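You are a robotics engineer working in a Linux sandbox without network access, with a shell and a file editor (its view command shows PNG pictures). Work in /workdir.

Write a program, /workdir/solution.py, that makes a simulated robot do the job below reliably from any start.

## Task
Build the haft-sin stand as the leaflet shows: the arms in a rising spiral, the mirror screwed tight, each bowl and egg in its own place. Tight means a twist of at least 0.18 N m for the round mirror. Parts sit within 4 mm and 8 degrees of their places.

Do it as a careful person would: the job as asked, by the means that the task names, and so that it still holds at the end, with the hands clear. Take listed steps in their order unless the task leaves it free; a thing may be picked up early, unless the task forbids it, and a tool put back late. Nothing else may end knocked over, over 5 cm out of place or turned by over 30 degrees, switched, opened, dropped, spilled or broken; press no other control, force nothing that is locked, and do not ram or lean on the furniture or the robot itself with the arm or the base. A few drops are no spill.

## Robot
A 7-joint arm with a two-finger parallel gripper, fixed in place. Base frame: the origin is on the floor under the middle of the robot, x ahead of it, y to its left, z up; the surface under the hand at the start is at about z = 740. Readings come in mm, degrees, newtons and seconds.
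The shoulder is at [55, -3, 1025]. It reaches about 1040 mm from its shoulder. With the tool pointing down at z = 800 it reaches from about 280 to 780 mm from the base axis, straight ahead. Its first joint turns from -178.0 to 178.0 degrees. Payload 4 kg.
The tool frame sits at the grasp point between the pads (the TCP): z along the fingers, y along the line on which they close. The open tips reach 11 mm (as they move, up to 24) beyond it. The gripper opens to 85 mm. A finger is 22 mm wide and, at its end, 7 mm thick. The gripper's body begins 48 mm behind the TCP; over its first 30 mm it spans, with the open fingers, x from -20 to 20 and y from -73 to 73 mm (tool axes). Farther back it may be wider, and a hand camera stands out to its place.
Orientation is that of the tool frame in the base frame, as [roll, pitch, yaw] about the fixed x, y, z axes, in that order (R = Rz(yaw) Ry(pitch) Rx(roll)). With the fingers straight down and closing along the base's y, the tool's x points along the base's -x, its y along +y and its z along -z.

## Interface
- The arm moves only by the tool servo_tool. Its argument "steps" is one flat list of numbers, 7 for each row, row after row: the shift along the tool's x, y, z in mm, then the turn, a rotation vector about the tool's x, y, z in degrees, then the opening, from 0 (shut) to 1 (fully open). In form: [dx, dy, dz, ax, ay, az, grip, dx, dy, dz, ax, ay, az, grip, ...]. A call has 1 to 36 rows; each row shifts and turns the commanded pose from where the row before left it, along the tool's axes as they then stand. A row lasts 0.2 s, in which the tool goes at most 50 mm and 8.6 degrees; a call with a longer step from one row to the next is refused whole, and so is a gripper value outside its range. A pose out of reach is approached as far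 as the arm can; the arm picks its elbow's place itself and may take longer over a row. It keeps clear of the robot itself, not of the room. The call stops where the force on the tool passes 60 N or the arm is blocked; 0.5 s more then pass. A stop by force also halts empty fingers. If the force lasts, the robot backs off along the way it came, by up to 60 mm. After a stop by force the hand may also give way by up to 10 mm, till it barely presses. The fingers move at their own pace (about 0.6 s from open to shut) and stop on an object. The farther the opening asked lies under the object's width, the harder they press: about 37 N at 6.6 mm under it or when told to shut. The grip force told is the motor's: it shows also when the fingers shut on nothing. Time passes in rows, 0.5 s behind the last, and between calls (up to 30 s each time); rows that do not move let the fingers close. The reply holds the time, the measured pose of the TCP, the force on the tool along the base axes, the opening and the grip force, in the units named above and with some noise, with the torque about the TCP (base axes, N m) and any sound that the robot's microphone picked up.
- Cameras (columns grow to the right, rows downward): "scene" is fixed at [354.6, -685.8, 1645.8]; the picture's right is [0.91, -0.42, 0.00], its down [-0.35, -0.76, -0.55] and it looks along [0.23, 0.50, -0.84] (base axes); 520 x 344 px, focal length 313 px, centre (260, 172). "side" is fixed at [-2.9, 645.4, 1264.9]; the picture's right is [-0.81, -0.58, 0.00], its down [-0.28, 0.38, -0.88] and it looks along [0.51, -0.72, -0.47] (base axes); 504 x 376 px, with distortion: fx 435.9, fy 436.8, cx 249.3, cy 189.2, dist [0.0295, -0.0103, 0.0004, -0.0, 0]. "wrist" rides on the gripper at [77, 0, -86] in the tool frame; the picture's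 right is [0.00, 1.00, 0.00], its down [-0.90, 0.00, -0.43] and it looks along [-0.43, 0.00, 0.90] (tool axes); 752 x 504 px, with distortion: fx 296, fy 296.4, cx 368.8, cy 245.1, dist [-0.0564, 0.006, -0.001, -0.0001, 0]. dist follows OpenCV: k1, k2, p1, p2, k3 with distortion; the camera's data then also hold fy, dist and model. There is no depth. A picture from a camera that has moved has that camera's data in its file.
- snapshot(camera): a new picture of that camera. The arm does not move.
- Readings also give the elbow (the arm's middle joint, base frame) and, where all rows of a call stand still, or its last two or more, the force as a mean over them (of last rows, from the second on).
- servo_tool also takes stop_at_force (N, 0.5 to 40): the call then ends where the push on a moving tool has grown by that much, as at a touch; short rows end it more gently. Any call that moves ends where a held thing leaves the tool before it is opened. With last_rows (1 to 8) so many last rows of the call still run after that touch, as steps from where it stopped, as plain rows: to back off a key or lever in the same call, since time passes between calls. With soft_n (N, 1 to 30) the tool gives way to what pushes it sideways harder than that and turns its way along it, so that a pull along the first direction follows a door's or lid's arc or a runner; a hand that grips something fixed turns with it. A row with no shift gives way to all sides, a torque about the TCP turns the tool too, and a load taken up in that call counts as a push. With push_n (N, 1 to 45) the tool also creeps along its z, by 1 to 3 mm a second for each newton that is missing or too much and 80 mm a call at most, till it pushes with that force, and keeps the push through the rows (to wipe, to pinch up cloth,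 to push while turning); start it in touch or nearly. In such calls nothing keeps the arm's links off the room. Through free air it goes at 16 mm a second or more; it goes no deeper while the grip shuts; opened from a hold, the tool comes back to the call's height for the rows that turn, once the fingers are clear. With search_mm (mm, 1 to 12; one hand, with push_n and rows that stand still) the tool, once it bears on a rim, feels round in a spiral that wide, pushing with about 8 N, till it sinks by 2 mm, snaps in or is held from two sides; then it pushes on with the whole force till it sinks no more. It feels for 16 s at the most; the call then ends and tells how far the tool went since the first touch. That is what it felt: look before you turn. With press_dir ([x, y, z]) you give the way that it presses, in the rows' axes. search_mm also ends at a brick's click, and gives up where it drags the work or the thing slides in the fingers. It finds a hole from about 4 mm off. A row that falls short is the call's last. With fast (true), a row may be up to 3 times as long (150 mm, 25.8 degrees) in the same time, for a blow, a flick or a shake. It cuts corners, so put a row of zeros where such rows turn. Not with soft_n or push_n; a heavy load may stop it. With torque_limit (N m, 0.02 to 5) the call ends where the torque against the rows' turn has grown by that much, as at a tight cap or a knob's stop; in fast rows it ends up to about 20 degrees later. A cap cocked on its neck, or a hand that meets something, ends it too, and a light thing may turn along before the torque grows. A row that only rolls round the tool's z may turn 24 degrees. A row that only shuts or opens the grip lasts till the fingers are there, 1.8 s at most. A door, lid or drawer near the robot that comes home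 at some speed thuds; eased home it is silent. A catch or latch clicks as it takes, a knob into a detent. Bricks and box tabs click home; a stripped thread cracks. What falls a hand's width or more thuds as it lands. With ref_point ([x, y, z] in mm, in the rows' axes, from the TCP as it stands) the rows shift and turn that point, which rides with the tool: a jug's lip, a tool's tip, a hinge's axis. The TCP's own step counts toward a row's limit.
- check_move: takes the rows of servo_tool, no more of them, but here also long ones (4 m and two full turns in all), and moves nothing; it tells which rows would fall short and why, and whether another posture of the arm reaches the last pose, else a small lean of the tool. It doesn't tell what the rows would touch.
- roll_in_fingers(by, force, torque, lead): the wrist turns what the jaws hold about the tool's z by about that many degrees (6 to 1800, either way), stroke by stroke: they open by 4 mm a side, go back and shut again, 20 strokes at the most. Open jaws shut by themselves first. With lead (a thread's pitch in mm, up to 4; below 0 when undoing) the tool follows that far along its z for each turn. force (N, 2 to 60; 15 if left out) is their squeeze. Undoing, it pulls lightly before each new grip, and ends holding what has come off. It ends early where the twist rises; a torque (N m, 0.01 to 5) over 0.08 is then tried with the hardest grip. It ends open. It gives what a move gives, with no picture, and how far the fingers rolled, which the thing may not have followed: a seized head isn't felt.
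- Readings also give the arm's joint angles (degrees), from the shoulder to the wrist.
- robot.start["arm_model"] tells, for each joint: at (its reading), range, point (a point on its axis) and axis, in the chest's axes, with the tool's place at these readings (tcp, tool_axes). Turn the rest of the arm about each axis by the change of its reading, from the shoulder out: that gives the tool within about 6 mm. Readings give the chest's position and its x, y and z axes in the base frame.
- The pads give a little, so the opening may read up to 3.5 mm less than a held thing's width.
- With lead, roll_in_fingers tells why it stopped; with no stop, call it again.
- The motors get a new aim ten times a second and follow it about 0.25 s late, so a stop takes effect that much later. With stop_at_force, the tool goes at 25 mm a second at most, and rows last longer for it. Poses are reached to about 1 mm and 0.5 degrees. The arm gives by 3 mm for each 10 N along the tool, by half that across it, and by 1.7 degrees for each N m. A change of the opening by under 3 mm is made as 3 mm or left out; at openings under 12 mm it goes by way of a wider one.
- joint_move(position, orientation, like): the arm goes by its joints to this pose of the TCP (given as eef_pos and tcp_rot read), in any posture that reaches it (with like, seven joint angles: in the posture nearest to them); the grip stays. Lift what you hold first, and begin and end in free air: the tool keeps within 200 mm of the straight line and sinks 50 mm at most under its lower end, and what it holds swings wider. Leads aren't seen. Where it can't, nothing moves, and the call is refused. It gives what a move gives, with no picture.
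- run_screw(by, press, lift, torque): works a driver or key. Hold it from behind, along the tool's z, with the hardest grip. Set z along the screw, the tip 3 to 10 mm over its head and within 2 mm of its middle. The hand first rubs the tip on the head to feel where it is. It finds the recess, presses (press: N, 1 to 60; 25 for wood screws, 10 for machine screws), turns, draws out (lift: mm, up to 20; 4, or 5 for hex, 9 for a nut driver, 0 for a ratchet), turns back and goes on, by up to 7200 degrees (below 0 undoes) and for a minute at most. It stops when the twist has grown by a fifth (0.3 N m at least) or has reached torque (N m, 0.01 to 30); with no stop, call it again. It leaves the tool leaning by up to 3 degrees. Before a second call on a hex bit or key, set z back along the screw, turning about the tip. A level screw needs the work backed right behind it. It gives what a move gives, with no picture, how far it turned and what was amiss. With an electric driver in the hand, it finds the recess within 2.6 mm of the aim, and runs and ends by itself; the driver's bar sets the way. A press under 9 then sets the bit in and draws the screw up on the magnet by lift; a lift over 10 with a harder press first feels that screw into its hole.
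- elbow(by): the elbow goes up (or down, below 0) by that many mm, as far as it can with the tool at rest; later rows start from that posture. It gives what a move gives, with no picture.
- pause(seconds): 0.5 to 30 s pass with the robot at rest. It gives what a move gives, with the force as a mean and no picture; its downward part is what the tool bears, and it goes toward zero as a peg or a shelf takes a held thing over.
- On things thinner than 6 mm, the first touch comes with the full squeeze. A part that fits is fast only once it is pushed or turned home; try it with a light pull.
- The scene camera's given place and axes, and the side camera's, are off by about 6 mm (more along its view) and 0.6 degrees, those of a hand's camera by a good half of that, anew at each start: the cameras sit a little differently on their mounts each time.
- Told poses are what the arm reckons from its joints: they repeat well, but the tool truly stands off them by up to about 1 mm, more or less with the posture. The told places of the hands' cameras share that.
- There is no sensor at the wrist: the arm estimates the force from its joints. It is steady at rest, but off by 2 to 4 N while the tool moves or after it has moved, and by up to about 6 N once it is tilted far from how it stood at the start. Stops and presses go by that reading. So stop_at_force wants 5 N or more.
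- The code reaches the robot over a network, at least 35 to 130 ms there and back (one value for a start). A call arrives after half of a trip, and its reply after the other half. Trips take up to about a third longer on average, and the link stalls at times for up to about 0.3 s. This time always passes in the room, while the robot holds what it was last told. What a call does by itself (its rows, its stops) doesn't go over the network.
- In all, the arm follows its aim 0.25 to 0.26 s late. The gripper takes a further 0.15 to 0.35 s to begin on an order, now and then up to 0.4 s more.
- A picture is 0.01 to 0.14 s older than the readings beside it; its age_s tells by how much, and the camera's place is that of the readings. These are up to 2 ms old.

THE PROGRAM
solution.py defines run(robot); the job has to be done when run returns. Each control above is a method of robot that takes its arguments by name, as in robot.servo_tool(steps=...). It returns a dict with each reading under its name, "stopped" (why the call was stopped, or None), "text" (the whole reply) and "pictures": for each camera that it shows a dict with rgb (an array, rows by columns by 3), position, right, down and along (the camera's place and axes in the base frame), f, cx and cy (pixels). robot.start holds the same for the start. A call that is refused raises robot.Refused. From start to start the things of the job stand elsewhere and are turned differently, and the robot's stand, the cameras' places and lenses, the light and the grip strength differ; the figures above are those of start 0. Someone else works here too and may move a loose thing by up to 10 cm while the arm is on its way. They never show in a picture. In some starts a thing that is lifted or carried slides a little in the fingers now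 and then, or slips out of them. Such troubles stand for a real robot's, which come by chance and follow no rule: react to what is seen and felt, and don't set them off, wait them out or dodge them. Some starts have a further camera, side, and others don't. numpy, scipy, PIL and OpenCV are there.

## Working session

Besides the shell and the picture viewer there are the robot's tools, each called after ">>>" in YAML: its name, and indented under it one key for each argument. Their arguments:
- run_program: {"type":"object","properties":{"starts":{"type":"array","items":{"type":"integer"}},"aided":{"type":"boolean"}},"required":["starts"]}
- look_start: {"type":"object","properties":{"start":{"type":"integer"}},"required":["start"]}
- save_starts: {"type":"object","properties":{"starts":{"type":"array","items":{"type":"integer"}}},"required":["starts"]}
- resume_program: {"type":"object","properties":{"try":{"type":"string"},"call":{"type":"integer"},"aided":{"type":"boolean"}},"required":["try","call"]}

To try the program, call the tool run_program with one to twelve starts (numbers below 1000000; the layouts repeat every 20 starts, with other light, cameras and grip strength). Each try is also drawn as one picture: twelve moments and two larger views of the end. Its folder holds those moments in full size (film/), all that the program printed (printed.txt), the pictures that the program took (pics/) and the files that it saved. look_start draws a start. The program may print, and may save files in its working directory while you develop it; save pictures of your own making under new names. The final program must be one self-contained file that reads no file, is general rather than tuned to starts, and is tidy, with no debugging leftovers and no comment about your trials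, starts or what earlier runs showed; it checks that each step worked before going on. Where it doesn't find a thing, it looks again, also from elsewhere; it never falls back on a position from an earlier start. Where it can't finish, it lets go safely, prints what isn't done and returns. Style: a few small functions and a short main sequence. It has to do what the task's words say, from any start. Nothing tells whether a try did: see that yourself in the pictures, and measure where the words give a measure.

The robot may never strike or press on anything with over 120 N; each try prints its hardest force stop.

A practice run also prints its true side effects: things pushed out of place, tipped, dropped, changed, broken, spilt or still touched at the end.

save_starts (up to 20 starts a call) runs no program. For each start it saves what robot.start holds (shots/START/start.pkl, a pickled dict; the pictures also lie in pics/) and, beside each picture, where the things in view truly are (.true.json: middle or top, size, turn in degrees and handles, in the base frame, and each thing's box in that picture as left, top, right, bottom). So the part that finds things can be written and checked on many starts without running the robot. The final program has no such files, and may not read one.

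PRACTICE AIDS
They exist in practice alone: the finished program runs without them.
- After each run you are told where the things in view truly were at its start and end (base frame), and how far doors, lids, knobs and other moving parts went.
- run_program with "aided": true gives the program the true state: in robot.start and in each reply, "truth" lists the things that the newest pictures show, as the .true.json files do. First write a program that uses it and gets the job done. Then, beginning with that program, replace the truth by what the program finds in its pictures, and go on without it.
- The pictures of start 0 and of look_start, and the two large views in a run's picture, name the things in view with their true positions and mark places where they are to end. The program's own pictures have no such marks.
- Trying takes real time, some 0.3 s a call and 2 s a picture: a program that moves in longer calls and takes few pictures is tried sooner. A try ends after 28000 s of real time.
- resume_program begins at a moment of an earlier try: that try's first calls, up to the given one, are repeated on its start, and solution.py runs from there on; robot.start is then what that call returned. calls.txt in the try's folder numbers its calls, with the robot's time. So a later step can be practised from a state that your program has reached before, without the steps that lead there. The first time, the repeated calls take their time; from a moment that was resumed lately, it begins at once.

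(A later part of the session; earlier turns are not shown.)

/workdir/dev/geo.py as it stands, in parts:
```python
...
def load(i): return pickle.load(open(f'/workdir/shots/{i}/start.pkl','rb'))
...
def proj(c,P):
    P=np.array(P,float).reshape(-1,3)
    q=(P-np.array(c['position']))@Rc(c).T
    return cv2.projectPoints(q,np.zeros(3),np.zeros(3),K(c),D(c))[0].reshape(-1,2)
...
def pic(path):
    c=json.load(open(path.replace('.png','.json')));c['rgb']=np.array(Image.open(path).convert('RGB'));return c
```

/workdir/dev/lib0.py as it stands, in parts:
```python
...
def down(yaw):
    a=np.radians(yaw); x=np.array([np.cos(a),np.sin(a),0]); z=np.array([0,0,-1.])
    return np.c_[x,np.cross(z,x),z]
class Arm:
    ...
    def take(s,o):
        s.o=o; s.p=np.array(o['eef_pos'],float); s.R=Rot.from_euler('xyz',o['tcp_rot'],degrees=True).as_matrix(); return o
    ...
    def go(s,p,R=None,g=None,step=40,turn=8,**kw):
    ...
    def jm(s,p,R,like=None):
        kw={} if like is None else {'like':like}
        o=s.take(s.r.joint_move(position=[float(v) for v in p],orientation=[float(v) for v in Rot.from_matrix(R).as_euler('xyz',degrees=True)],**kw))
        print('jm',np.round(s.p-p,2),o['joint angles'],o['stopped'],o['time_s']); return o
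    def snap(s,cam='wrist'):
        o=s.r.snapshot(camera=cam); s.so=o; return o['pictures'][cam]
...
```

>>> run_program:
  starts: [0]

```text
start 0: the program ran to its end; ended at 52 s after 61 calls; force stops 0; side effects: none; picture: runs/004_start0/film.png
truly, at the start (base frame, mm): marble base middle [578.0, -100.0, 814.0], turned -88.0 degrees; ring arm middle [412.0, 252.0, 753.0], turned 180.0 degrees; ring arm middle [410.0, 189.0, 753.0], turned 0.0 degrees; ring arm middle [412.0, 126.0, 753.0], turned 180.0 degrees; ring arm middle [410.0, 315.0, 753.0], turned 0.0 degrees; ring arm middle [577.0, 315.0, 753.0], turned 180.0 degrees; ring arm middle [574.0, 252.0, 753.0], turned 0.0 degrees; ring arm middle [576.0, 188.0, 753.0], turned 180.0 degrees; small bowl of garlic middle [582.0, -464.0, 776.0], turned -85.0 degrees; small bowl of wheat sprouts middle [487.0, -386.0, 774.0], turned -85.0 degrees; small bowl of samanu pudding middle [566.0, -292.0, 762.0], turned -85.0 degrees; small bowl of senjed berries middle [391.0, -308.0, 766.0], turned -85.0 degrees; small bowl of apple middle [495.0, -472.0, 776.0], turned -85.0 degrees; small bowl of sumac middle [574.0, -378.0, 766.0], turned -85.0 degrees; small bowl of coins middle [479.0, -300.0, 764.0], turned -85.0 degrees; red painted egg middle [330.0, -432.0, 773.0], turned -85.0 degrees
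truly, at the end (base frame, mm): marble base middle [578.0, -100.0, 814.0], turned -88.0 degrees; ring arm middle [412.0, 252.0, 753.0], turned 180.0 degrees; ring arm middle [410.0, 189.0, 753.0], turned 0.0 degrees; ring arm middle [412.0, 126.0, 753.0], turned 180.0 degrees; ring arm middle [410.0, 315.0, 753.0], turned 0.0 degrees; ring arm middle [577.0, 315.0, 753.0], turned 180.0 degrees; ring arm middle [574.0, 252.0, 753.0], turned 0.0 degrees; ring arm middle [576.0, 188.0, 753.0], turned 180.0 degrees; small bowl of garlic middle [582.0, -464.0, 776.0], turned -85.0 degrees; small bowl of wheat sprouts middle [487.0, -386.0, 774.0], turned -85.0 degrees; small bowl of samanu pudding middle [566.0, -292.0, 762.0], turned -85.0 degrees; small bowl of senjed berries middle [391.0, -308.0, 766.0], turned -85.0 degrees; small bowl of apple middle [495.0, -472.0, 776.0], turned -85.0 degrees; small bowl of sumac middle [574.0, -378.0, 766.0], turned -85.0 degrees; small bowl of coins middle [479.0, -300.0, 764.0], turned -85.0 degrees; red painted egg middle [330.0, -432.0, 773.0], turned -85.0 degrees
6 ] None [-13.4, 101.6, -114.8, 116.4, 90.1, 117.2, 174.9] [0.9, 0.1, -0.7] 85.2 39.0 []
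go [412.  49. 785.] err [ -3.  113.5   0.7] [ 3.000e-01  1.000e-02 -1.746e+02] None [-13.4, 101.6, -114.8, 116.3, 90.1, 117.2, 175.0] [1.0, -0.1, -0.8] 85.2 39.8 []
go [430 100 950] err [ -21.1   62.5 -164.4] [  0.16  -0.15 -84.6 ] None [-13.4, 101.6, -114.8, 116.3, 90.1, 117.2, 175.0] [1.1, -0.2, -0.7] 85.2 40.7 []
go [ 430 -380  950] err [ -21.1  542.5 -164.4] [  0.16  -0.15 -84.6 ] None [-13.4, 101.6, -114.8, 116.3, 90.1, 117.2, 175.0] [1.0, -0.2, -0.8] 85.2 41.5 []
go [ 420. -385.  930.] err [ -11.   547.5 -144.4] [  0.16  -0.15 -84.6 ] None [-13.4, 101.6, -114.8, 116.3, 90.1, 117.2, 175.0] [1.0, -0.2, -0.7] 85.2 42.3 []
go [ 470. -435.  930.] err [ -61.1  597.5 -144.4] [ 3.000e-01  1.000e-02 -1.746e+02] None [-13.4, 101.6, -114.8, 116.3, 90.1, 117.2, 175.0] [1.0, -0.2, -0.8] 85.2 43.2 []
go [ 470. -335.  930.] err [ -60.4  494.5 -143.2] [ 0.01 -0.2   5.4 ] None [-13.8, 101.5, -114.9, 116.5, 89.9, 117.3, 175.2] [1.1, -0.7, -1.5] 85.2 44.0 []
go [ 408. -418.  870.] err [ 4.00e-01  5.67e+02 -8.13e+01] [-0.4  -0.02  5.2 ] None [-15.1, 101.1, -114.9, 117.1, 88.9, 117.5, 175.3] [0.6, -0.5, 0.0] 85.2 44.9 []
go [ 408. -448.  870.] err [  0.7 597.  -81.5] [ -0.14  -0.32 -84.8 ] None [-15.2, 101.2, -114.9, 117.2, 89.0, 117.4, 175.4] [0.5, -0.3, -0.7] 85.2 45.8 []
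go [ 408. -448.  870.] err [  0.8 597.  -81.4] [ 1.700e-01 -4.500e-01 -1.748e+02] None [-15.2, 101.1, -114.9, 117.2, 89.0, 117.4, 175.4] [0.5, -0.3, -0.6] 85.2 46.7 []
go [ 330. -400.  840.] err [ 78.8 548.9 -51.4] [ 1.700e-01 -4.500e-01 -1.748e+02] None [-15.2, 101.1, -114.9, 117.2, 89.0, 117.4, 175.4] [0.5, -0.3, -0.7] 85.2 47.5 []
go [ 330. -400.  840.] err [ 78.8 549.  -51.4] [ -0.14  -0.32 -84.8 ] None [-15.2, 101.1, -114.9, 117.2, 89.0, 117.4, 175.4] [0.5, -0.3, -0.7] 85.2 48.4 []
go [ 479. -300.  840.] err [-70.2 449.  -51.4] [ -0.14  -0.32 -84.8 ] None [-15.2, 101.1, -114.9, 117.2, 89.0, 117.4, 175.4] [0.5, -0.2, -0.7] 85.2 49.4 []
go [ 489. -292.  840.] err [-80.2 440.9 -51.4] [ -0.14  -0.32 -84.8 ] None [-15.2, 101.1, -114.9, 117.2, 89.0, 117.4, 175.4] [0.4, -0.3, -0.7] 85.2 50.3 []
go [ 530. -380.  840.] err [-121.2  529.   -51.4] [ 1.700e-01 -4.500e-01 -1.748e+02] None [-15.2, 101.1, -114.9, 117.2, 89.0, 117.4, 175.4] [0.5, -0.3, -0.7] 85.2 51.2 []
go [ 430 -380 1000] err [ -21.2  528.9 -211.4] [ -0.14  -0.32 -84.8 ] None [-15.2, 101.1, -114.9, 117.2, 89.0, 117.4, 175.4] [0.5, -0.3, -0.7] 85.2 52.0 []
```

```bash
cd /workdir; cut -c1-200 runs/004_start0/printed.txt | head -24; ls runs/004_start0/pics/*.png | tr '\n' ' '
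```

```text
go [ 450 -280 1000] err [0.5 1.1 0. ] [-0.05 -0.09  0.2 ] None [-45.5, 26.3, -15.3, 82.0, 7.1, 72.5, -90.2] [0.1, -0.7, -0.2] 85.2 2.4 []
go [650.  -54.7 930. ] err [ 0.8 -1.1 -1. ] [-0.21  0.24 -0.1 ] None [-11.8, 45.1, -13.8, 61.8, 10.3, 74.5, -120.9] [0.7, -0.7, -1.3] 85.2 4.5 []
go [600.  -54.7 930. ] err [-0.9 -0.   0.8] [ 0.29 -0.3   0.2 ] None [-22.6, 40.3, -30.7, 75.5, 20.4, 69.3, -69.0] [1.6, 0.3, -1.2] 85.2 6.8 []
go [575. -98. 930.] err [-0.1 -0.3 -0.2] [ 0.2 -0.  -0.3] None [-35.4, 42.4, -45.3, 79.1, 30.2, 70.9, -12.4] [1.4, -0.1, 0.3] 85.2 9.1 []
go [ 600.  -141.3  930. ] err [ 0.5  0.2 -0.4] [-0.  -0.   0.4] None [-40.7, 51.0, -57.3, 70.6, 41.8, 79.2, 47.1] [1.2, -2.3, 0.1] 85.2 11.4 []
go [ 650.  -141.3  930. ] err [-0.9  0.1 -0.4] [-0.1   0.17 -0.1 ] None [-36.1, 59.8, -65.8, 57.0, 52.1, 88.9, 106.1] [-0.5, -1.0, 0.1] 85.2 13.7 []
go [ 625. -118.  905.] err [ 0.7 -0.9 -0.1] [-0.1  0.  -0.1] None [-37.5, 56.7, -61.6, 67.9, 48.3, 80.7, 71.7] [1.0, 0.3, 0.8] 85.2 15.2 []
go [548. -98. 905.] err [ 0.1  0.2 -0.2] [-0.1 -0.2 -0.1] None [-37.7, 41.0, -45.4, 87.5, 31.2, 64.5, -14.2] [0.5, -0.9, 0.5] 85.2 18.2 []
go [495 -98 930] err [-0.7  0.  -0.9] [-0.  -0.2  0.2] None [-43.9, 33.3, -48.1, 96.1, 27.5, 62.6, -12.2] [0.4, 0.0, -0.4] 85.2 19.3 []
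go [495. -98. 860.] err [0.6 0.6 0.7] [0.2 0.2 0.1] None [-41.1, 39.4, -44.2, 100.7, 33.0, 54.0, -16.7] [1.2, -1.2, 0.0] 85.2 20.4 []
go [495. -98. 800.] err [-0.5 -0.7  0.2] [ 0.1 -0.  -0.4] None [-38.2, 44.6, -39.3, 104.2, 38.5, 45.5, -21.6] [1.0, -0.5, 0.1] 85.2 21.6 []
go [495 -98 930] err [0.1 0.1 0.1] [-0.1 -0.2 -0. ] None [-44.2, 33.8, -48.9, 95.7, 28.0, 63.3, -13.2] [0.4, -1.3, 0.5] 85.2 23.1 []
go [480 120 930] err [-0.1  1.1 -1.2] [-0.1  0.2 -0.1] None [-14.9, 32.2, -47.0, 97.3, 26.3, 62.1, -40.9] [1.9, -0.3, -0.2] 85.2 24.9 []
go [440. 220. 900.] err [-1.6 -0.7  0.5] [-0.1  0.   0. ] None [0.3, 34.4, -45.3, 99.7, 28.3, 58.0, -56.1] [0.1, -0.7, 0.3] 85.2 26.2 []
go [490. 170. 900.] err [0.4 0.6 0.6] [-0.   0.1  0.5] None [-16.3, 48.5, -68.3, 94.3, 47.3, 71.0, 28.2] [0.1, -0.5, -0.2] 85.2 29.3 []
go [490. 270. 900.] err [ 0.  -3.9  0.3] [ 0.21  0.09 -6.7 ] None [0.6, 86.2, -117.4, 85.6, 87.9, 117.3, 175.6] [1.0, 0.1, -0.3] 85.2 35.0 []
go [412. 166. 785.] err [ 0.1 -0.1 -0.1] [ 0.3 -0.4 -0.1] None [-17.9, 88.9, -100.6, 115.7, 84.8, 98.8, 171.6] [2.8, -0.3, -1.3] 85.2 36.6 []
go [382. 126. 785.] err [28.3 37.8  0.2] [  0.16  -0.15 -84.6 ] None [-13.6, 101.0, -113.9, 116.1, 90.0, 116.2, 175.3] [0.8, -0.4, -0.4] 85.2 38.1 []
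go [335. 126. 785.] err [73.6 36.5  0.7] [  0.16  -0.15 -84.6 ] None [-13.4, 101.6, -114.8, 116.4, 90.1, 117.2, 174.9] [0.9, 0.1, -0.7] 85.2 39.0 []
go [412.  49. 785.] err [ -3.  113.5   0.7] [ 3.000e-01  1.000e-02 -1.746e+02] None [-13.4, 101.6, -114.8, 116.3, 90.1, 117.2, 175.0] [1.0, -0.1, -0.8] 85.2 39.8 []
go [430 100 950] err [ -21.1   62.5 -164.4] [  0.16  -0.15 -84.6 ] None [-13.4, 101.6, -114.8, 116.3, 90.1, 117.2, 175.0] [1.1, -0.2, -0.7] 85.2 40.7 []
go [ 430 -380  950] err [ -21.1  542.5 -164.4] [  0.16  -0.15 -84.6 ] None [-13.4, 101.6, -114.8, 116.3, 90.1, 117.2, 175.0] [1.0, -0.2, -0.8] 85.2 41.5 []
go [ 420. -385.  930.] err [ -11.   547.5 -144.4] [  0.16  -0.15 -84.6 ] None [-13.4, 101.6, -114.8, 116.3, 90.1, 117.2, 175.0] [1.0, -0.2, -0.7] 85.2 42.3 []
go [ 470. -435.  930.] err [ -61.1  597.5 -144.4] [ 3.000e-01  1.000e-02 -1.746e+02] None [-13.4, 101.6, -114.8, 116.3, 90.1, 117.2, 175.0] [1.0, -0.2, -0.8] 85.2 43.2 []
runs/004_start0/pics/000_scene.png runs/004_start0/pics/000_side.png runs/004_start0/pics/000_wrist.png runs/004_start0/pics/003_wrist.png runs/004_start0/pics/006_wrist.png runs/004_start0/pics/008_wrist.png runs/004_start0/pics/010_wrist.png runs/004_start0/pics/013_wrist.png runs/004_start0/pics/015_wrist.png runs/004_start0/pics/017_wrist.png runs/004_start0/pics/021_wrist.png runs/004_start0/pics/023_wrist.png runs/004_start0/pics/028_wrist.png runs/004_start0/pics/030_wrist.png runs/004_start0/pics/033_wrist.png runs/004_start0/pics/035_wrist.png runs/004_start0/pics/037_wrist.png runs/004_start0/pics/039_wrist.png runs/004_start0/pics/041_wrist.png runs/004_start0/pics/046_wrist.png runs/004_start0/pics/048_wrist.png runs/004_start0/pics/050_wrist.png runs/004_start0/pics/052_wrist.png runs/004_start0/pics/055_wrist.png runs/004_start0/pics/057_wrist.png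 runs/004_start0/pics/059_wrist.png runs/004_start0/pics/061_wrist.png runs/004_start0/pics/063_wrist.png runs/004_start0/pics/065_wrist.png runs/004_start0/pics/068_wrist.png 
```

View /workdir/runs/004_start0/film.png

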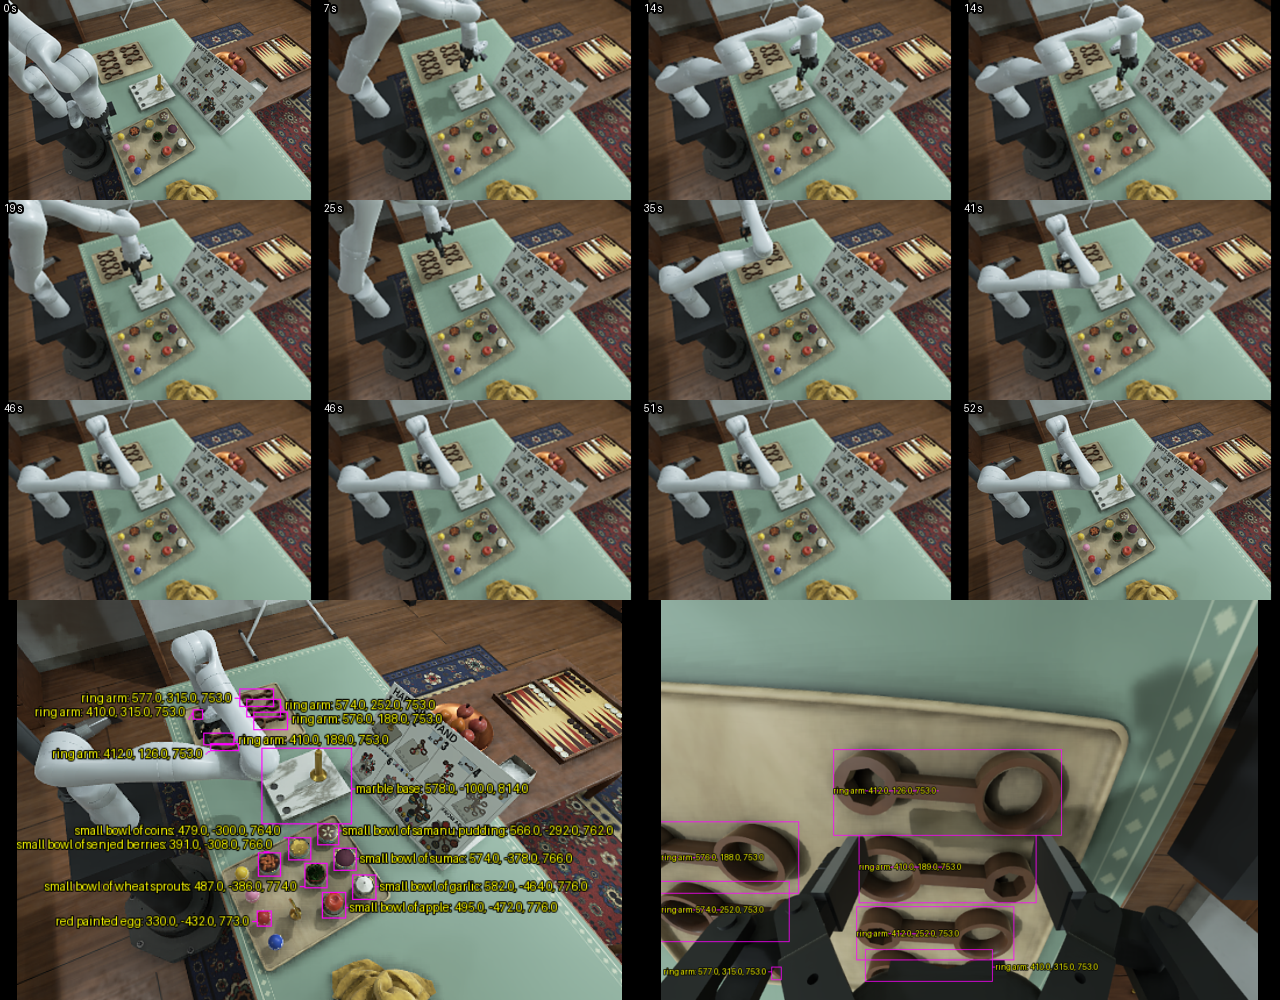

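```bash
cd /workdir; cat >> dev/lib0.py <<'E'
class Kin:
    def __init__(s,start):
        m=start['arm_model']; s.at=np.array(m['at']); C=np.array(start['chest axes']).T; c=np.array(start['chest position'])
        s.pt=np.array(m['point'])@C.T+c; s.ax=np.array(m['axis'])@C.T; s.ax/=np.linalg.norm(s.ax,axis=1)[:,None]
        s.p0=C@np.array(m['tcp'])+c; s.R0=C@np.array(m['tool_axes']).T; s.rng=np.array(m['range'])
    def fk(s,q):
        R=np.eye(3);t=np.zeros(3)
        for a,p,d in zip(s.ax,s.pt,np.radians(np.array(q)-s.at)):
            Q=Rot.from_rotvec(a*d).as_matrix(); t=t+R@(p-Q@p); R=R@Q
        return R@s.p0+t,R@s.R0
    def ik(s,p,R):
        from scipy.optimize import least_squares
        az=np.degrees(np.arctan2(p[1],p[0]-60)); yaw=np.degrees(np.arctan2(R[1,0],R[0,0]))
        q0=np.array([az,35,0,85,0,60,(yaw-az+180)%360-180])
        def f(q):
            P,Q=s.fk(q); return np.r_[P-p,200*Rot.from_matrix(Q@R.T).as_rotvec(),q[2]*.1]
        r=least_squares(f,q0); return r.x,np.abs(r.fun[:6]).max()
E
python3 -c "
import sys;sys.path.insert(0,'dev')
from geo import *
from lib0 import *
for i in (0,6):
  k=Kin(load(i))
  print(k.fk(load(0)['joint angles']))
  print(k.fk([-13.4, 101.6, -114.8, 116.4, 90.1, 117.2, 174.9]))
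  for p in ([625,-98,930],[330,-430,780],[770,200,780],[193,764,760],[800,100,950],[480,620,1000]):
    q,e=k.ik(np.array(p),down(0));print(p,q.round(1),round(e,2))
"
cat dev/lib0.py > solution.py; cat >> solution.py <<'E'
def run(robot):
    a=Arm(robot); k=Kin(robot.start)
    def fly(p,R):
        q,e=k.ik(np.array(p,float),R); print('ik',q.round(1)); a.jm(p,R,like=[float(v) for v in q])
    def view(t,yaw,z,back):
        R=down(yaw); p=np.array([t[0],t[1],z])-R[:,0]*back
        fly(p,R); a.snap()
    fly([450,-280,1000],down(0))
    for i in range(3):
        print(a.take(robot.pause(seconds=.5))['eef_pos'],a.o['tcp_rot'],a.o['ft_force'])
    for i in range(3):
        print('zero',a.take(robot.servo_tool(steps=[0,0,0,0,0,0,1]))['eef_pos'],a.o['tcp_rot'],a.o['ft_force'])
    for i in range(6):
        print('x.3',a.take(robot.servo_tool(steps=[.3,0,0,0,0,0,1]))['eef_pos'],a.o['tcp_rot'],a.o['ft_force'])
    for i in range(4):
        print('y1',a.take(robot.servo_tool(steps=[0,1,0,0,0,0,1]))['eef_pos'],a.o['tcp_rot'],a.o['ft_force'])
    for i in range(4): a.go([450,-280,1000],down(0))
    print('roll',a.take(robot.servo_tool(steps=[0,0,0,0,0,20,1]*4))['eef_pos'],a.o['tcp_rot'],a.o['joint angles'])
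    print('roll',a.take(robot.servo_tool(steps=[0,0,0,0,0,-8,1]*10))['eef_pos'],a.o['tcp_rot'],a.o['joint angles'])
    post=[625,-98]
    for yaw,z,back in [(-120,930,50),(-60,930,50),(0,930,50),(60,930,50),(120,930,50)]:
        view(post,yaw,z,back)
    fly([480,120,950],down(0))
    for t,yaw,z,back in [([490,220],0,900,50),([490,220],90,900,50),([490,220],-90,900,50),([412,126],-90,790,40),([412,126],0,790,30),([412,126],0,790,77),([412,126],90,790,77)]:
        view(t,yaw,z,back)
    a.go([430,100,970])
    fly([430,-380,970],down(0))
    for t,yaw,z,back in [([470,-385],0,930,50),([470,-385],90,930,50),([470,-385],-90,930,50),([408,-448],-90,870,30),([408,-448],0,870,0),([408,-448],90,870,0),([330,-400],90,850,0),([330,-400],0,850,0),([479,-300],0,850,0),([566,-292],0,850,77),([530,-400],90,850,-20)]:
        view(t,yaw,z,back)
    a.go([430,-380,1000])
    for g in (.7,.5,.3,.1,0,1):
        a.go([430,-380,1000],g=g); a.snap()
        if g in (1,0): a.snap('side')
E
```

```text
(array([ 289.97389167, -356.23423014, 1029.63588171]), array([[-1.00000005e+00,  4.65558597e-04, -1.44198030e-04],
       [ 4.65480942e-04,  1.00000003e+00,  1.22383568e-04],
       [ 1.44315046e-04,  1.22406401e-04, -1.00000005e+00]]))
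(array([409.37793955, 162.25556203, 785.83780922]), array([[ 9.10562955e-02, -9.95837552e-01,  4.07707108e-03],
       [-9.95845589e-01, -9.10521182e-02,  1.18432733e-03],
       [-8.08111342e-04, -4.16788332e-03, -9.99991052e-01]]))
[625, -98, 930] [-9.9 41.   0.  68.  -0.  70.9 10. ] 0.0
[330, -430, 780] [-58.   44.9   0.   93.    0.   42.1  58. ] 0.0
[770, 200, 780] [ 15.7  85.    0.   -0.   -0.   94.3 -15.6] 2.32
[193, 764, 760] [ 80.1  86.7  -0.   -0.    0.   87.9 -80. ] 18.69
[800, 100, 950] [  7.6  71.9  -0.3  -0.    0.2 101.8  -7.6] 21.85
[480, 620, 1000] [ 55.8  68.2   0.3   0.   -0.3 103.  -55.8] 25.5
(array([ 290.23662427, -356.08320826, 1029.68959872]), array([[-1.00000004e+00, -2.88711923e-04,  3.76869357e-06],
       [-2.88870918e-04,  1.00000031e+00,  2.57406399e-04],
       [-3.60304184e-06,  2.57465279e-04, -1.00000031e+00]]))
(array([409.01478217, 162.41758995, 785.88734906]), array([[ 9.20303408e-02, -9.95749142e-01,  3.85458084e-03],
       [-9.95755979e-01, -9.20264391e-02,  1.14488408e-03],
       [-7.85052848e-04, -3.94352574e-03, -9.99992256e-01]]))
[625, -98, 930] [-10.   41.1  -0.   68.    0.   71.   10. ] 0.0
[330, -430, 780] [-58.   44.9   0.   93.    0.   42.1  58. ] 0.0
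[770, 200, 780] [ 15.6  85.    0.   -0.   -0.   94.3 -15.6] 2.45
[193, 764, 760] [ 80.   86.7  -0.1  -0.    0.1  87.9 -80. ] 18.77
[800, 100, 950] [  7.6  71.9  -0.2  -0.    0.2 101.7  -7.6] 21.97
[480, 620, 1000] [ 55.8  68.2   0.3   0.   -0.3 103.  -55.8] 25.58
```

>>> run_program:
  starts: [0]
  aided: true

```text
start 0: the program ran to its end; ended at 157 s after 87 calls; force stops 0; side effects: none; picture: runs/005_start0/film.png
truly, at the start (base frame, mm): marble base middle [578.0, -100.0, 814.0], turned -88.0 degrees; ring arm middle [412.0, 252.0, 753.0], turned 180.0 degrees; ring arm middle [410.0, 189.0, 753.0], turned 0.0 degrees; ring arm middle [412.0, 126.0, 753.0], turned 180.0 degrees; ring arm middle [410.0, 315.0, 753.0], turned 0.0 degrees; ring arm middle [577.0, 315.0, 753.0], turned 180.0 degrees; ring arm middle [574.0, 252.0, 753.0], turned 0.0 degrees; ring arm middle [576.0, 188.0, 753.0], turned 180.0 degrees; small bowl of garlic middle [582.0, -464.0, 776.0], turned -85.0 degrees; small bowl of wheat sprouts middle [487.0, -386.0, 774.0], turned -85.0 degrees; small bowl of samanu pudding middle [566.0, -292.0, 762.0], turned -85.0 degrees; small bowl of senjed berries middle [391.0, -308.0, 766.0], turned -85.0 degrees; small bowl of apple middle [495.0, -472.0, 776.0], turned -85.0 degrees; small bowl of sumac middle [574.0, -378.0, 766.0], turned -85.0 degrees; small bowl of coins middle [479.0, -300.0, 764.0], turned -85.0 degrees; red painted egg middle [330.0, -432.0, 773.0], turned -85.0 degrees
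truly, at the end (base frame, mm): marble base middle [578.0, -100.0, 814.0], turned -88.0 degrees; ring arm middle [412.0, 252.0, 753.0], turned 180.0 degrees; ring arm middle [410.0, 189.0, 753.0], turned 0.0 degrees; ring arm middle [412.0, 126.0, 753.0], turned 180.0 degrees; ring arm middle [410.0, 315.0, 753.0], turned 0.0 degrees; ring arm middle [577.0, 315.0, 753.0], turned 180.0 degrees; ring arm middle [574.0, 252.0, 753.0], turned 0.0 degrees; ring arm middle [576.0, 188.0, 753.0], turned 180.0 degrees; small bowl of garlic middle [582.0, -464.0, 776.0], turned -85.0 degrees; small bowl of wheat sprouts middle [487.0, -386.0, 774.0], turned -85.0 degrees; small bowl of samanu pudding middle [566.0, -292.0, 762.0], turned -85.0 degrees; small bowl of senjed berries middle [391.0, -308.0, 766.0], turned -85.0 degrees; small bowl of apple middle [495.0, -472.0, 776.0], turned -85.0 degrees; small bowl of sumac middle [574.0, -378.0, 766.0], turned -85.0 degrees; small bowl of coins middle [479.0, -300.0, 764.0], turned -85.0 degrees; red painted egg middle [330.0, -432.0, 773.0], turned -85.0 degrees
 [-0.5  0.4 -0.1] [-0.  -0.1 -0. ] None [14.0, 14.8, -1.1, 104.2, 0.2, 60.9, 74.7] [0.1, 0.0, -0.5] 85.2 98.2 []
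ik [-45.9  33.3   0.   74.6  -0.   72.1  45.9]
jm [-0.3  0.1 -0.3] [-45.2, 33.5, 1.4, 74.4, -1.0, 72.4, 46.7] None 102.0
ik [-47.   34.9   0.   79.5  -0.   65.5  47.1]
jm [0.4 0.  0.3] [-46.3, 35.1, 1.4, 79.2, -1.0, 65.9, 48.0] None 103.2
ik [-46.8  44.5  -0.   61.2  -0.   74.3 136.8]
jm [-0.1 -0.2 -0.7] [-47.9, 44.7, -2.2, 61.0, 1.5, 74.4, 135.8] None 108.5
ik [-39.4  35.2  -0.   79.   -0.   65.8 -50.6]
jm [ 0.3  0.5 -0.4] [-38.3, 35.1, 1.9, 79.2, -1.4, 65.5, -49.7] None 118.7
ik [-50.3  40.9  -0.   80.5  -0.   58.7 -39.6]
jm [-0.1 -0.1 -0.3] [-48.9, 40.9, 2.6, 80.5, -2.1, 58.8, -38.1] None 120.3
ik [-52.3  43.7   0.   74.7  -0.   61.6  52.3]
jm [0.1 0.6 0.1] [-52.8, 43.7, -1.3, 74.8, 1.3, 61.5, 51.2] None 125.8
ik [-52.3  43.7  -0.   74.7  -0.   61.6 142.3]
jm [0.4 0.3 0.3] [-53.1, 43.7, -1.5, 74.8, 1.0, 61.4, 141.4] None 131.2
ik [-56.1  35.8  -0.   95.4  -0.   48.9 146.1]
jm [ 0.3 -0.2  0.1] [-57.8, 35.7, -2.4, 95.5, 1.7, 48.5, 144.6] None 133.0
ik [-56.1  35.7   0.   95.4  -0.   48.9  56.1]
jm [ 0.   0.3 -0.2] [-56.0, 35.8, 0.4, 95.2, -0.5, 49.1, 56.8] None 138.4
ik [-35.7  39.2   0.   88.3  -0.   52.5  35.8]
jm [ 0.2  0.4 -0.1] [-35.3, 39.3, 0.7, 88.1, -0.7, 52.8, 36.6] None 140.3
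ik [-34.4  39.6  -0.   87.5  -0.   52.9  34.4]
jm [-0.3 -0.5  0.1] [-34.1, 39.6, 0.7, 87.3, -0.8, 53.2, 35.3] None 141.4
ik [-39.1  49.8   0.   66.   -0.   64.2 129.1]
jm [-0.4  0.5 -0.5] [-40.2, 49.9, -2.2, 65.9, 1.8, 64.2, 127.9] None 147.1
go [ 430 -380 1000] err [-0.3 -0.6  0.3] [-0.  -0.1 -0. ] None [-47.1, 32.2, -1.8, 70.9, 0.8, 76.9, 135.3] [-0.1, -0.4, -1.6] 85.2 148.7 []
go [ 430 -380 1000] err [0.5 0.4 0.5] [-0.1  0.   0. ] None [-46.9, 32.2, -1.8, 70.8, 0.9, 77.0, 135.1] [0.5, -0.9, -1.2] 59.2 150.1 []
go [ 430 -380 1000] err [ 0.2  0.2 -0.5] [0. 0. 0.] None [-46.9, 32.3, -1.8, 70.9, 0.9, 76.8, 135.1] [0.7, -0.7, -1.0] 42.0 151.2 []
go [ 430 -380 1000] err [ 0.  -0.6  0.3] [0. 0. 0.] None [-47.0, 32.3, -1.8, 70.7, 0.9, 77.0, 135.2] [0.8, -1.0, -0.4] 25.2 152.5 []
go [ 430 -380 1000] err [ 0.6  0.  -0.4] [0. 0. 0.] None [-46.9, 32.3, -1.8, 70.9, 0.9, 76.8, 135.1] [1.0, -0.9, -0.1] 8.4 153.7 []
go [ 430 -380 1000] err [-0.4  0.6  0.5] [0. 0. 0.] None [-47.0, 32.1, -1.8, 71.0, 0.9, 76.8, 135.1] [1.0, -0.5, -0.4] 0.0 155.0 []
go [ 430 -380 1000] err [ 0.1 -0.3 -0.6] [0. 0. 0.] None [-47.0, 32.3, -1.9, 70.9, 0.9, 76.8, 135.2] [0.4, 0.2, -1.2] 84.8 156.8 []
```

```bash
cd /workdir; cut -c1-170 runs/005_start0/printed.txt; ls runs/005_start0/pics/*.png | xargs -n1 basename | tr '\n' ' '
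```

```text
ik [-35.8  25.4  -0.   82.3  -0.   72.3  35.8]
jm [ 0.1  0.4 -0.2] [-36.6, 25.5, -1.1, 82.1, 0.4, 72.6, 35.5] None 8.8
[450.0, -279.7, 1000.0] [-179.8, 0.1, 0.0] [1.4, -0.3, -0.4]
[450.0, -279.7, 1000.0] [-179.8, 0.1, 0.0] [1.3, -0.3, -0.4]
[450.0, -279.7, 1000.0] [-179.8, 0.1, 0.0] [1.3, -0.3, -0.4]
zero [450.0, -279.7, 1000.0] [-179.8, 0.1, 0.0] [1.3, -0.3, -0.4]
zero [450.0, -279.7, 1000.0] [-179.8, 0.1, 0.0] [1.3, -0.3, -0.4]
zero [450.0, -279.7, 1000.0] [-179.8, 0.1, 0.0] [1.3, -0.2, -0.4]
x.3 [450.0, -279.7, 1000.0] [-179.8, 0.1, 0.0] [1.3, -0.2, -0.3]
x.3 [450.9, -280.1, 1000.2] [-179.8, 0.1, 0.0] [1.3, -0.4, -0.6]
x.3 [450.8, -280.1, 1000.2] [-179.8, 0.1, 0.0] [1.3, -0.5, -0.6]
x.3 [450.8, -280.1, 1000.2] [-179.8, 0.1, 0.0] [1.3, -0.5, -0.7]
x.3 [451.7, -280.4, 1000.4] [-179.8, 0.1, 0.0] [1.7, -0.2, -0.8]
x.3 [451.6, -280.3, 1000.1] [-179.8, 0.1, 0.0] [1.7, -0.1, -0.9]
y1 [451.6, -280.4, 1000.2] [-179.8, 0.1, 0.0] [1.7, -0.2, -0.8]
y1 [452.1, -281.9, 1000.3] [-179.8, 0.1, 0.0] [1.7, 0.4, -1.2]
y1 [451.6, -282.9, 1000.3] [-179.8, 0.1, 0.0] [1.7, 0.1, -1.1]
y1 [451.6, -283.7, 1000.0] [-179.8, 0.1, 0.0] [1.6, 0.6, -0.7]
go [ 450 -280 1000] err [ 0.2 -0.1  0. ] [-0.5 -0.1 -0. ] None [-36.3, 25.2, -0.9, 82.6, 0.8, 71.9, 35.1] [0.4, -1.4, 0.5] 85.2 23.3 []
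go [ 450 -280 1000] err [ 0.1  0.1 -0.3] [ 0.2  0.1 -0.1] None [-36.6, 25.6, -1.0, 82.0, 0.3, 72.7, 35.5] [1.0, -0.3, 0.1] 85.2 24.1 []
go [ 450 -280 1000] err [0.1 0.  0.5] [ 0.2  0.1 -0.1] None [-36.6, 25.6, -1.0, 81.9, 0.3, 72.8, 35.5] [1.5, -0.2, 0.1] 85.2 24.8 []
go [ 450 -280 1000] err [ 0.1  0.1 -0.3] [ 0.  -0.3  0.4] None [-36.7, 25.3, -1.2, 82.5, 0.3, 71.9, 36.0] [1.8, -0.2, -0.3] 85.2 25.6 []
roll [449.8, -279.6, 999.6] [-179.7, -0.5, -79.9] [0.2, 33.8, 61.0, 84.4, -29.8, 78.6, -17.7]
roll [449.6, -280.1, 1000.4] [179.8, -0.1, 0.4] [-10.8, 28.1, 39.7, 83.5, -18.1, 74.6, 52.3]
ik [  -5.4   43.8   -0.    62.7   -0.    73.5 -114.6]
jm [-0.3  0.2 -0.2] [-4.6, 43.7, 2.1, 62.9, -1.7, 73.5, -113.2] None 38.9
ik [ -5.9  36.9  -0.   75.8  -0.   67.2 -54.1]
jm [ 0.2  0.5 -0.2] [-6.6, 37.0, -1.1, 75.7, 0.5, 67.4, -54.5] None 42.8
ik [-10.9  34.6  -0.   80.2  -0.   65.2  10.9]
jm [-0.7  0.2 -0.3] [-11.3, 34.6, -0.6, 80.3, 0.4, 65.2, 10.8] None 46.9
ik [-14.8  39.   -0.   72.   -0.   69.   74.8]
jm [-0.3 -0.1  0.3] [-15.4, 39.0, -1.2, 72.0, 0.9, 69.1, 74.0] None 51.0
ik [-13.6  45.9  -0.   58.5  -0.   75.6 133.6]
jm [0.  0.5 0.5] [-13.8, 45.9, -0.5, 58.5, 0.3, 75.7, 133.4] None 54.8
ik [ 15.8  22.7  -0.   96.5  -0.   60.8 -15.8]
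jm [-0.2  0.6 -0.4] [16.5, 22.7, 0.8, 96.6, -0.2, 60.7, -15.6] None 63.2
ik [ 29.9  26.7  -0.  100.7  -0.   52.6 -29.9]
jm [-0.2  0.5 -1. ] [29.4, 26.9, -1.0, 100.6, 0.8, 52.6, -30.7] None 64.7
ik [21.4 29.3  0.  96.1 -0.  54.6 68.6]
jm [-0.2  0.3  0. ] [21.7, 29.3, 0.3, 96.1, -0.2, 54.6, 68.6] None 70.6
ik [  32.    34.5   -0.    86.5   -0.    59.  -122. ]
jm [ 0.5 -0.1  0.2] [32.0, 34.5, 0.0, 86.5, 0.0, 58.9, -122.0] None 81.1
ik [  25.1   34.    -0.   116.7    0.    29.3 -115.1]
jm [-0.7 -0.2  0.2] [25.3, 33.9, 0.3, 116.9, -0.4, 29.2, -114.7] None 83.5
ik [ 21.2  30.9   0.  124.7   0.   24.4 -21.2]
jm [ 0.1  0.3 -0.1] [20.8, 30.9, -0.5, 124.7, 0.6, 24.4, -21.9] None 89.1
ik [ 24.4  28.1  -0.  132.5   0.   19.4 -24.4]
jm [-0.2 -0.3  0.6] [24.4, 27.9, 0.0, 132.7, 0.2, 19.3, -24.7] None 90.3
ik [  7.7  31.6  -0.  123.    0.   25.5  82.3]
jm [-0.3  0.   0.4] [7.9, 31.5, 0.5, 123.0, -0.9, 25.5, 83.2] None 96.6
go [430 100 970] err [-0.5  0.4 -0.1] [-0.  -0.1 -0. ] None [14.0, 14.8, -1.1, 104.2, 0.2, 60.9, 74.7] [0.1, 0.0, -0.5] 85.2 98.2 []
ik [-45.9  33.3   0.   74.6  -0.   72.1  45.9]
jm [-0.3  0.1 -0.3] [-45.2, 33.5, 1.4, 74.4, -1.0, 72.4, 46.7] None 102.0
ik [-47.   34.9   0.   79.5  -0.   65.5  47.1]
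jm [0.4 0.  0.3] [-46.3, 35.1, 1.4, 79.2, -1.0, 65.9, 48.0] None 103.2
ik [-46.8  44.5  -0.   61.2  -0.   74.3 136.8]
jm [-0.1 -0.2 -0.7] [-47.9, 44.7, -2.2, 61.0, 1.5, 74.4, 135.8] None 108.5
ik [-39.4  35.2  -0.   79.   -0.   65.8 -50.6]
jm [ 0.3  0.5 -0.4] [-38.3, 35.1, 1.9, 79.2, -1.4, 65.5, -49.7] None 118.7
ik [-50.3  40.9  -0.   80.5  -0.   58.7 -39.6]
jm [-0.1 -0.1 -0.3] [-48.9, 40.9, 2.6, 80.5, -2.1, 58.8, -38.1] None 120.3
ik [-52.3  43.7   0.   74.7  -0.   61.6  52.3]
jm [0.1 0.6 0.1] [-52.8, 43.7, -1.3, 74.8, 1.3, 61.5, 51.2] None 125.8
ik [-52.3  43.7  -0.   74.7  -0.   61.6 142.3]
jm [0.4 0.3 0.3] [-53.1, 43.7, -1.5, 74.8, 1.0, 61.4, 141.4] None 131.2
ik [-56.1  35.8  -0.   95.4  -0.   48.9 146.1]
jm [ 0.3 -0.2  0.1] [-57.8, 35.7, -2.4, 95.5, 1.7, 48.5, 144.6] None 133.0
ik [-56.1  35.7   0.   95.4  -0.   48.9  56.1]
jm [ 0.   0.3 -0.2] [-56.0, 35.8, 0.4, 95.2, -0.5, 49.1, 56.8] None 138.4
ik [-35.7  39.2   0.   88.3  -0.   52.5  35.8]
jm [ 0.2  0.4 -0.1] [-35.3, 39.3, 0.7, 88.1, -0.7, 52.8, 36.6] None 140.3
ik [-34.4  39.6  -0.   87.5  -0.   52.9  34.4]
jm [-0.3 -0.5  0.1] [-34.1, 39.6, 0.7, 87.3, -0.8, 53.2, 35.3] None 141.4
ik [-39.1  49.8   0.   66.   -0.   64.2 129.1]
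jm [-0.4  0.5 -0.5] [-40.2, 49.9, -2.2, 65.9, 1.8, 64.2, 127.9] None 147.1
go [ 430 -380 1000] err [-0.3 -0.6  0.3] [-0.  -0.1 -0. ] None [-47.1, 32.2, -1.8, 70.9, 0.8, 76.9, 135.3] [-0.1, -0.4, -1.6] 85.2 148.7 []
go [ 430 -380 1000] err [0.5 0.4 0.5] [-0.1  0.   0. ] None [-46.9, 32.2, -1.8, 70.8, 0.9, 77.0, 135.1] [0.5, -0.9, -1.2] 59.2 150.1 []
go [ 430 -380 1000] err [ 0.2  0.2 -0.5] [0. 0. 0.] None [-46.9, 32.3, -1.8, 70.9, 0.9, 76.8, 135.1] [0.7, -0.7, -1.0] 42.0 151.2 []
go [ 430 -380 1000] err [ 0.  -0.6  0.3] [0. 0. 0.] None [-47.0, 32.3, -1.8, 70.7, 0.9, 77.0, 135.2] [0.8, -1.0, -0.4] 25.2 152.5 []
go [ 430 -380 1000] err [ 0.6  0.  -0.4] [0. 0. 0.] None [-46.9, 32.3, -1.8, 70.9, 0.9, 76.8, 135.1] [1.0, -0.9, -0.1] 8.4 153.7 []
go [ 430 -380 1000] err [-0.4  0.6  0.5] [0. 0. 0.] None [-47.0, 32.1, -1.8, 71.0, 0.9, 76.8, 135.1] [1.0, -0.5, -0.4] 0.0 155.0 []
go [ 430 -380 1000] err [ 0.1 -0.3 -0.6] [0. 0. 0.] None [-47.0, 32.3, -1.9, 70.9, 0.9, 76.8, 135.2] [0.4, 0.2, -1.2] 84.8 156.8 []
000_scene.png 000_side.png 000_wrist.png 030_wrist.png 032_wrist.png 035_wrist.png 037_wrist.png 040_wrist.png 044_wrist.png 047_wrist.png 050_wrist.png 052_wrist.png 055_wrist.png 057_wrist.png 060_wrist.png 065_wrist.png 068_wrist.png 071_wrist.png 073_wrist.png 076_wrist.png 078_wrist.png 081_wrist.png 083_wrist.png 086_wrist.png 088_wrist.png 090_wrist.png 094_wrist.png 096_wrist.png 098_wrist.png 100_wrist.png 102_wrist.png 103_side.png 106_wrist.png 107_side.png 
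```

```bash
cd /workdir; cat > dev/crop.py <<'E'
import sys;sys.path.insert(0,'/workdir/dev')
from geo import *
def crop(f,P,half,out=480,gain=1.0):
    c=pic(f) if isinstance(f,str) else f
    uv=proj(c,P)[0]; s=out/(2*half)
    M=np.array([[s,0,out/2-s*uv[0]],[0,s,out/2-s*uv[1]]])
    im=cv2.warpAffine(c['rgb'],M,(out,out),flags=cv2.INTER_CUBIC)
    return np.clip(im*gain,0,255).astype(np.uint8)
def grid(ims,cols,name='/workdir/dev/a.png'):
    ims=list(ims)
    while len(ims)%cols: ims.append(ims[0]*0)
    Image.fromarray(np.vstack([np.hstack(ims[k:k+cols]) for k in range(0,len(ims),cols)])).save(name)
E
python3 -c "
import sys;sys.path.insert(0,'dev')
from crop import *
d='runs/004_start0/pics/%03d_wrist.png';e='runs/005_start0/pics/%03d_wrist.png'
grid([crop(d%15,[625,-98,850],75),crop(d%17,[625,-98,870],60),crop(d%21,[625,-98,850],150),crop(d%8,[625,-98,870],50),crop(e%57,[450,126,760],60),crop(e%55,[412,126,760],150),crop(e%52,[412,126,755],150),crop(e%60,[412,126,755],150)],4)
grid([crop(e%73,[405,-448,780],60),crop(e%76,[405,-448,780],60),crop(e%78,[405,-448,780],60),crop(e%81,[330,-400,770],120),crop(e%83,[330,-400,770],120),crop(e%86,[479,-300,770],60),crop(e%88,[566,-292,770],70),crop(e%90,[530,-420,770],150)],4,'dev/b.png')
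"
```

```text
(no output)
```

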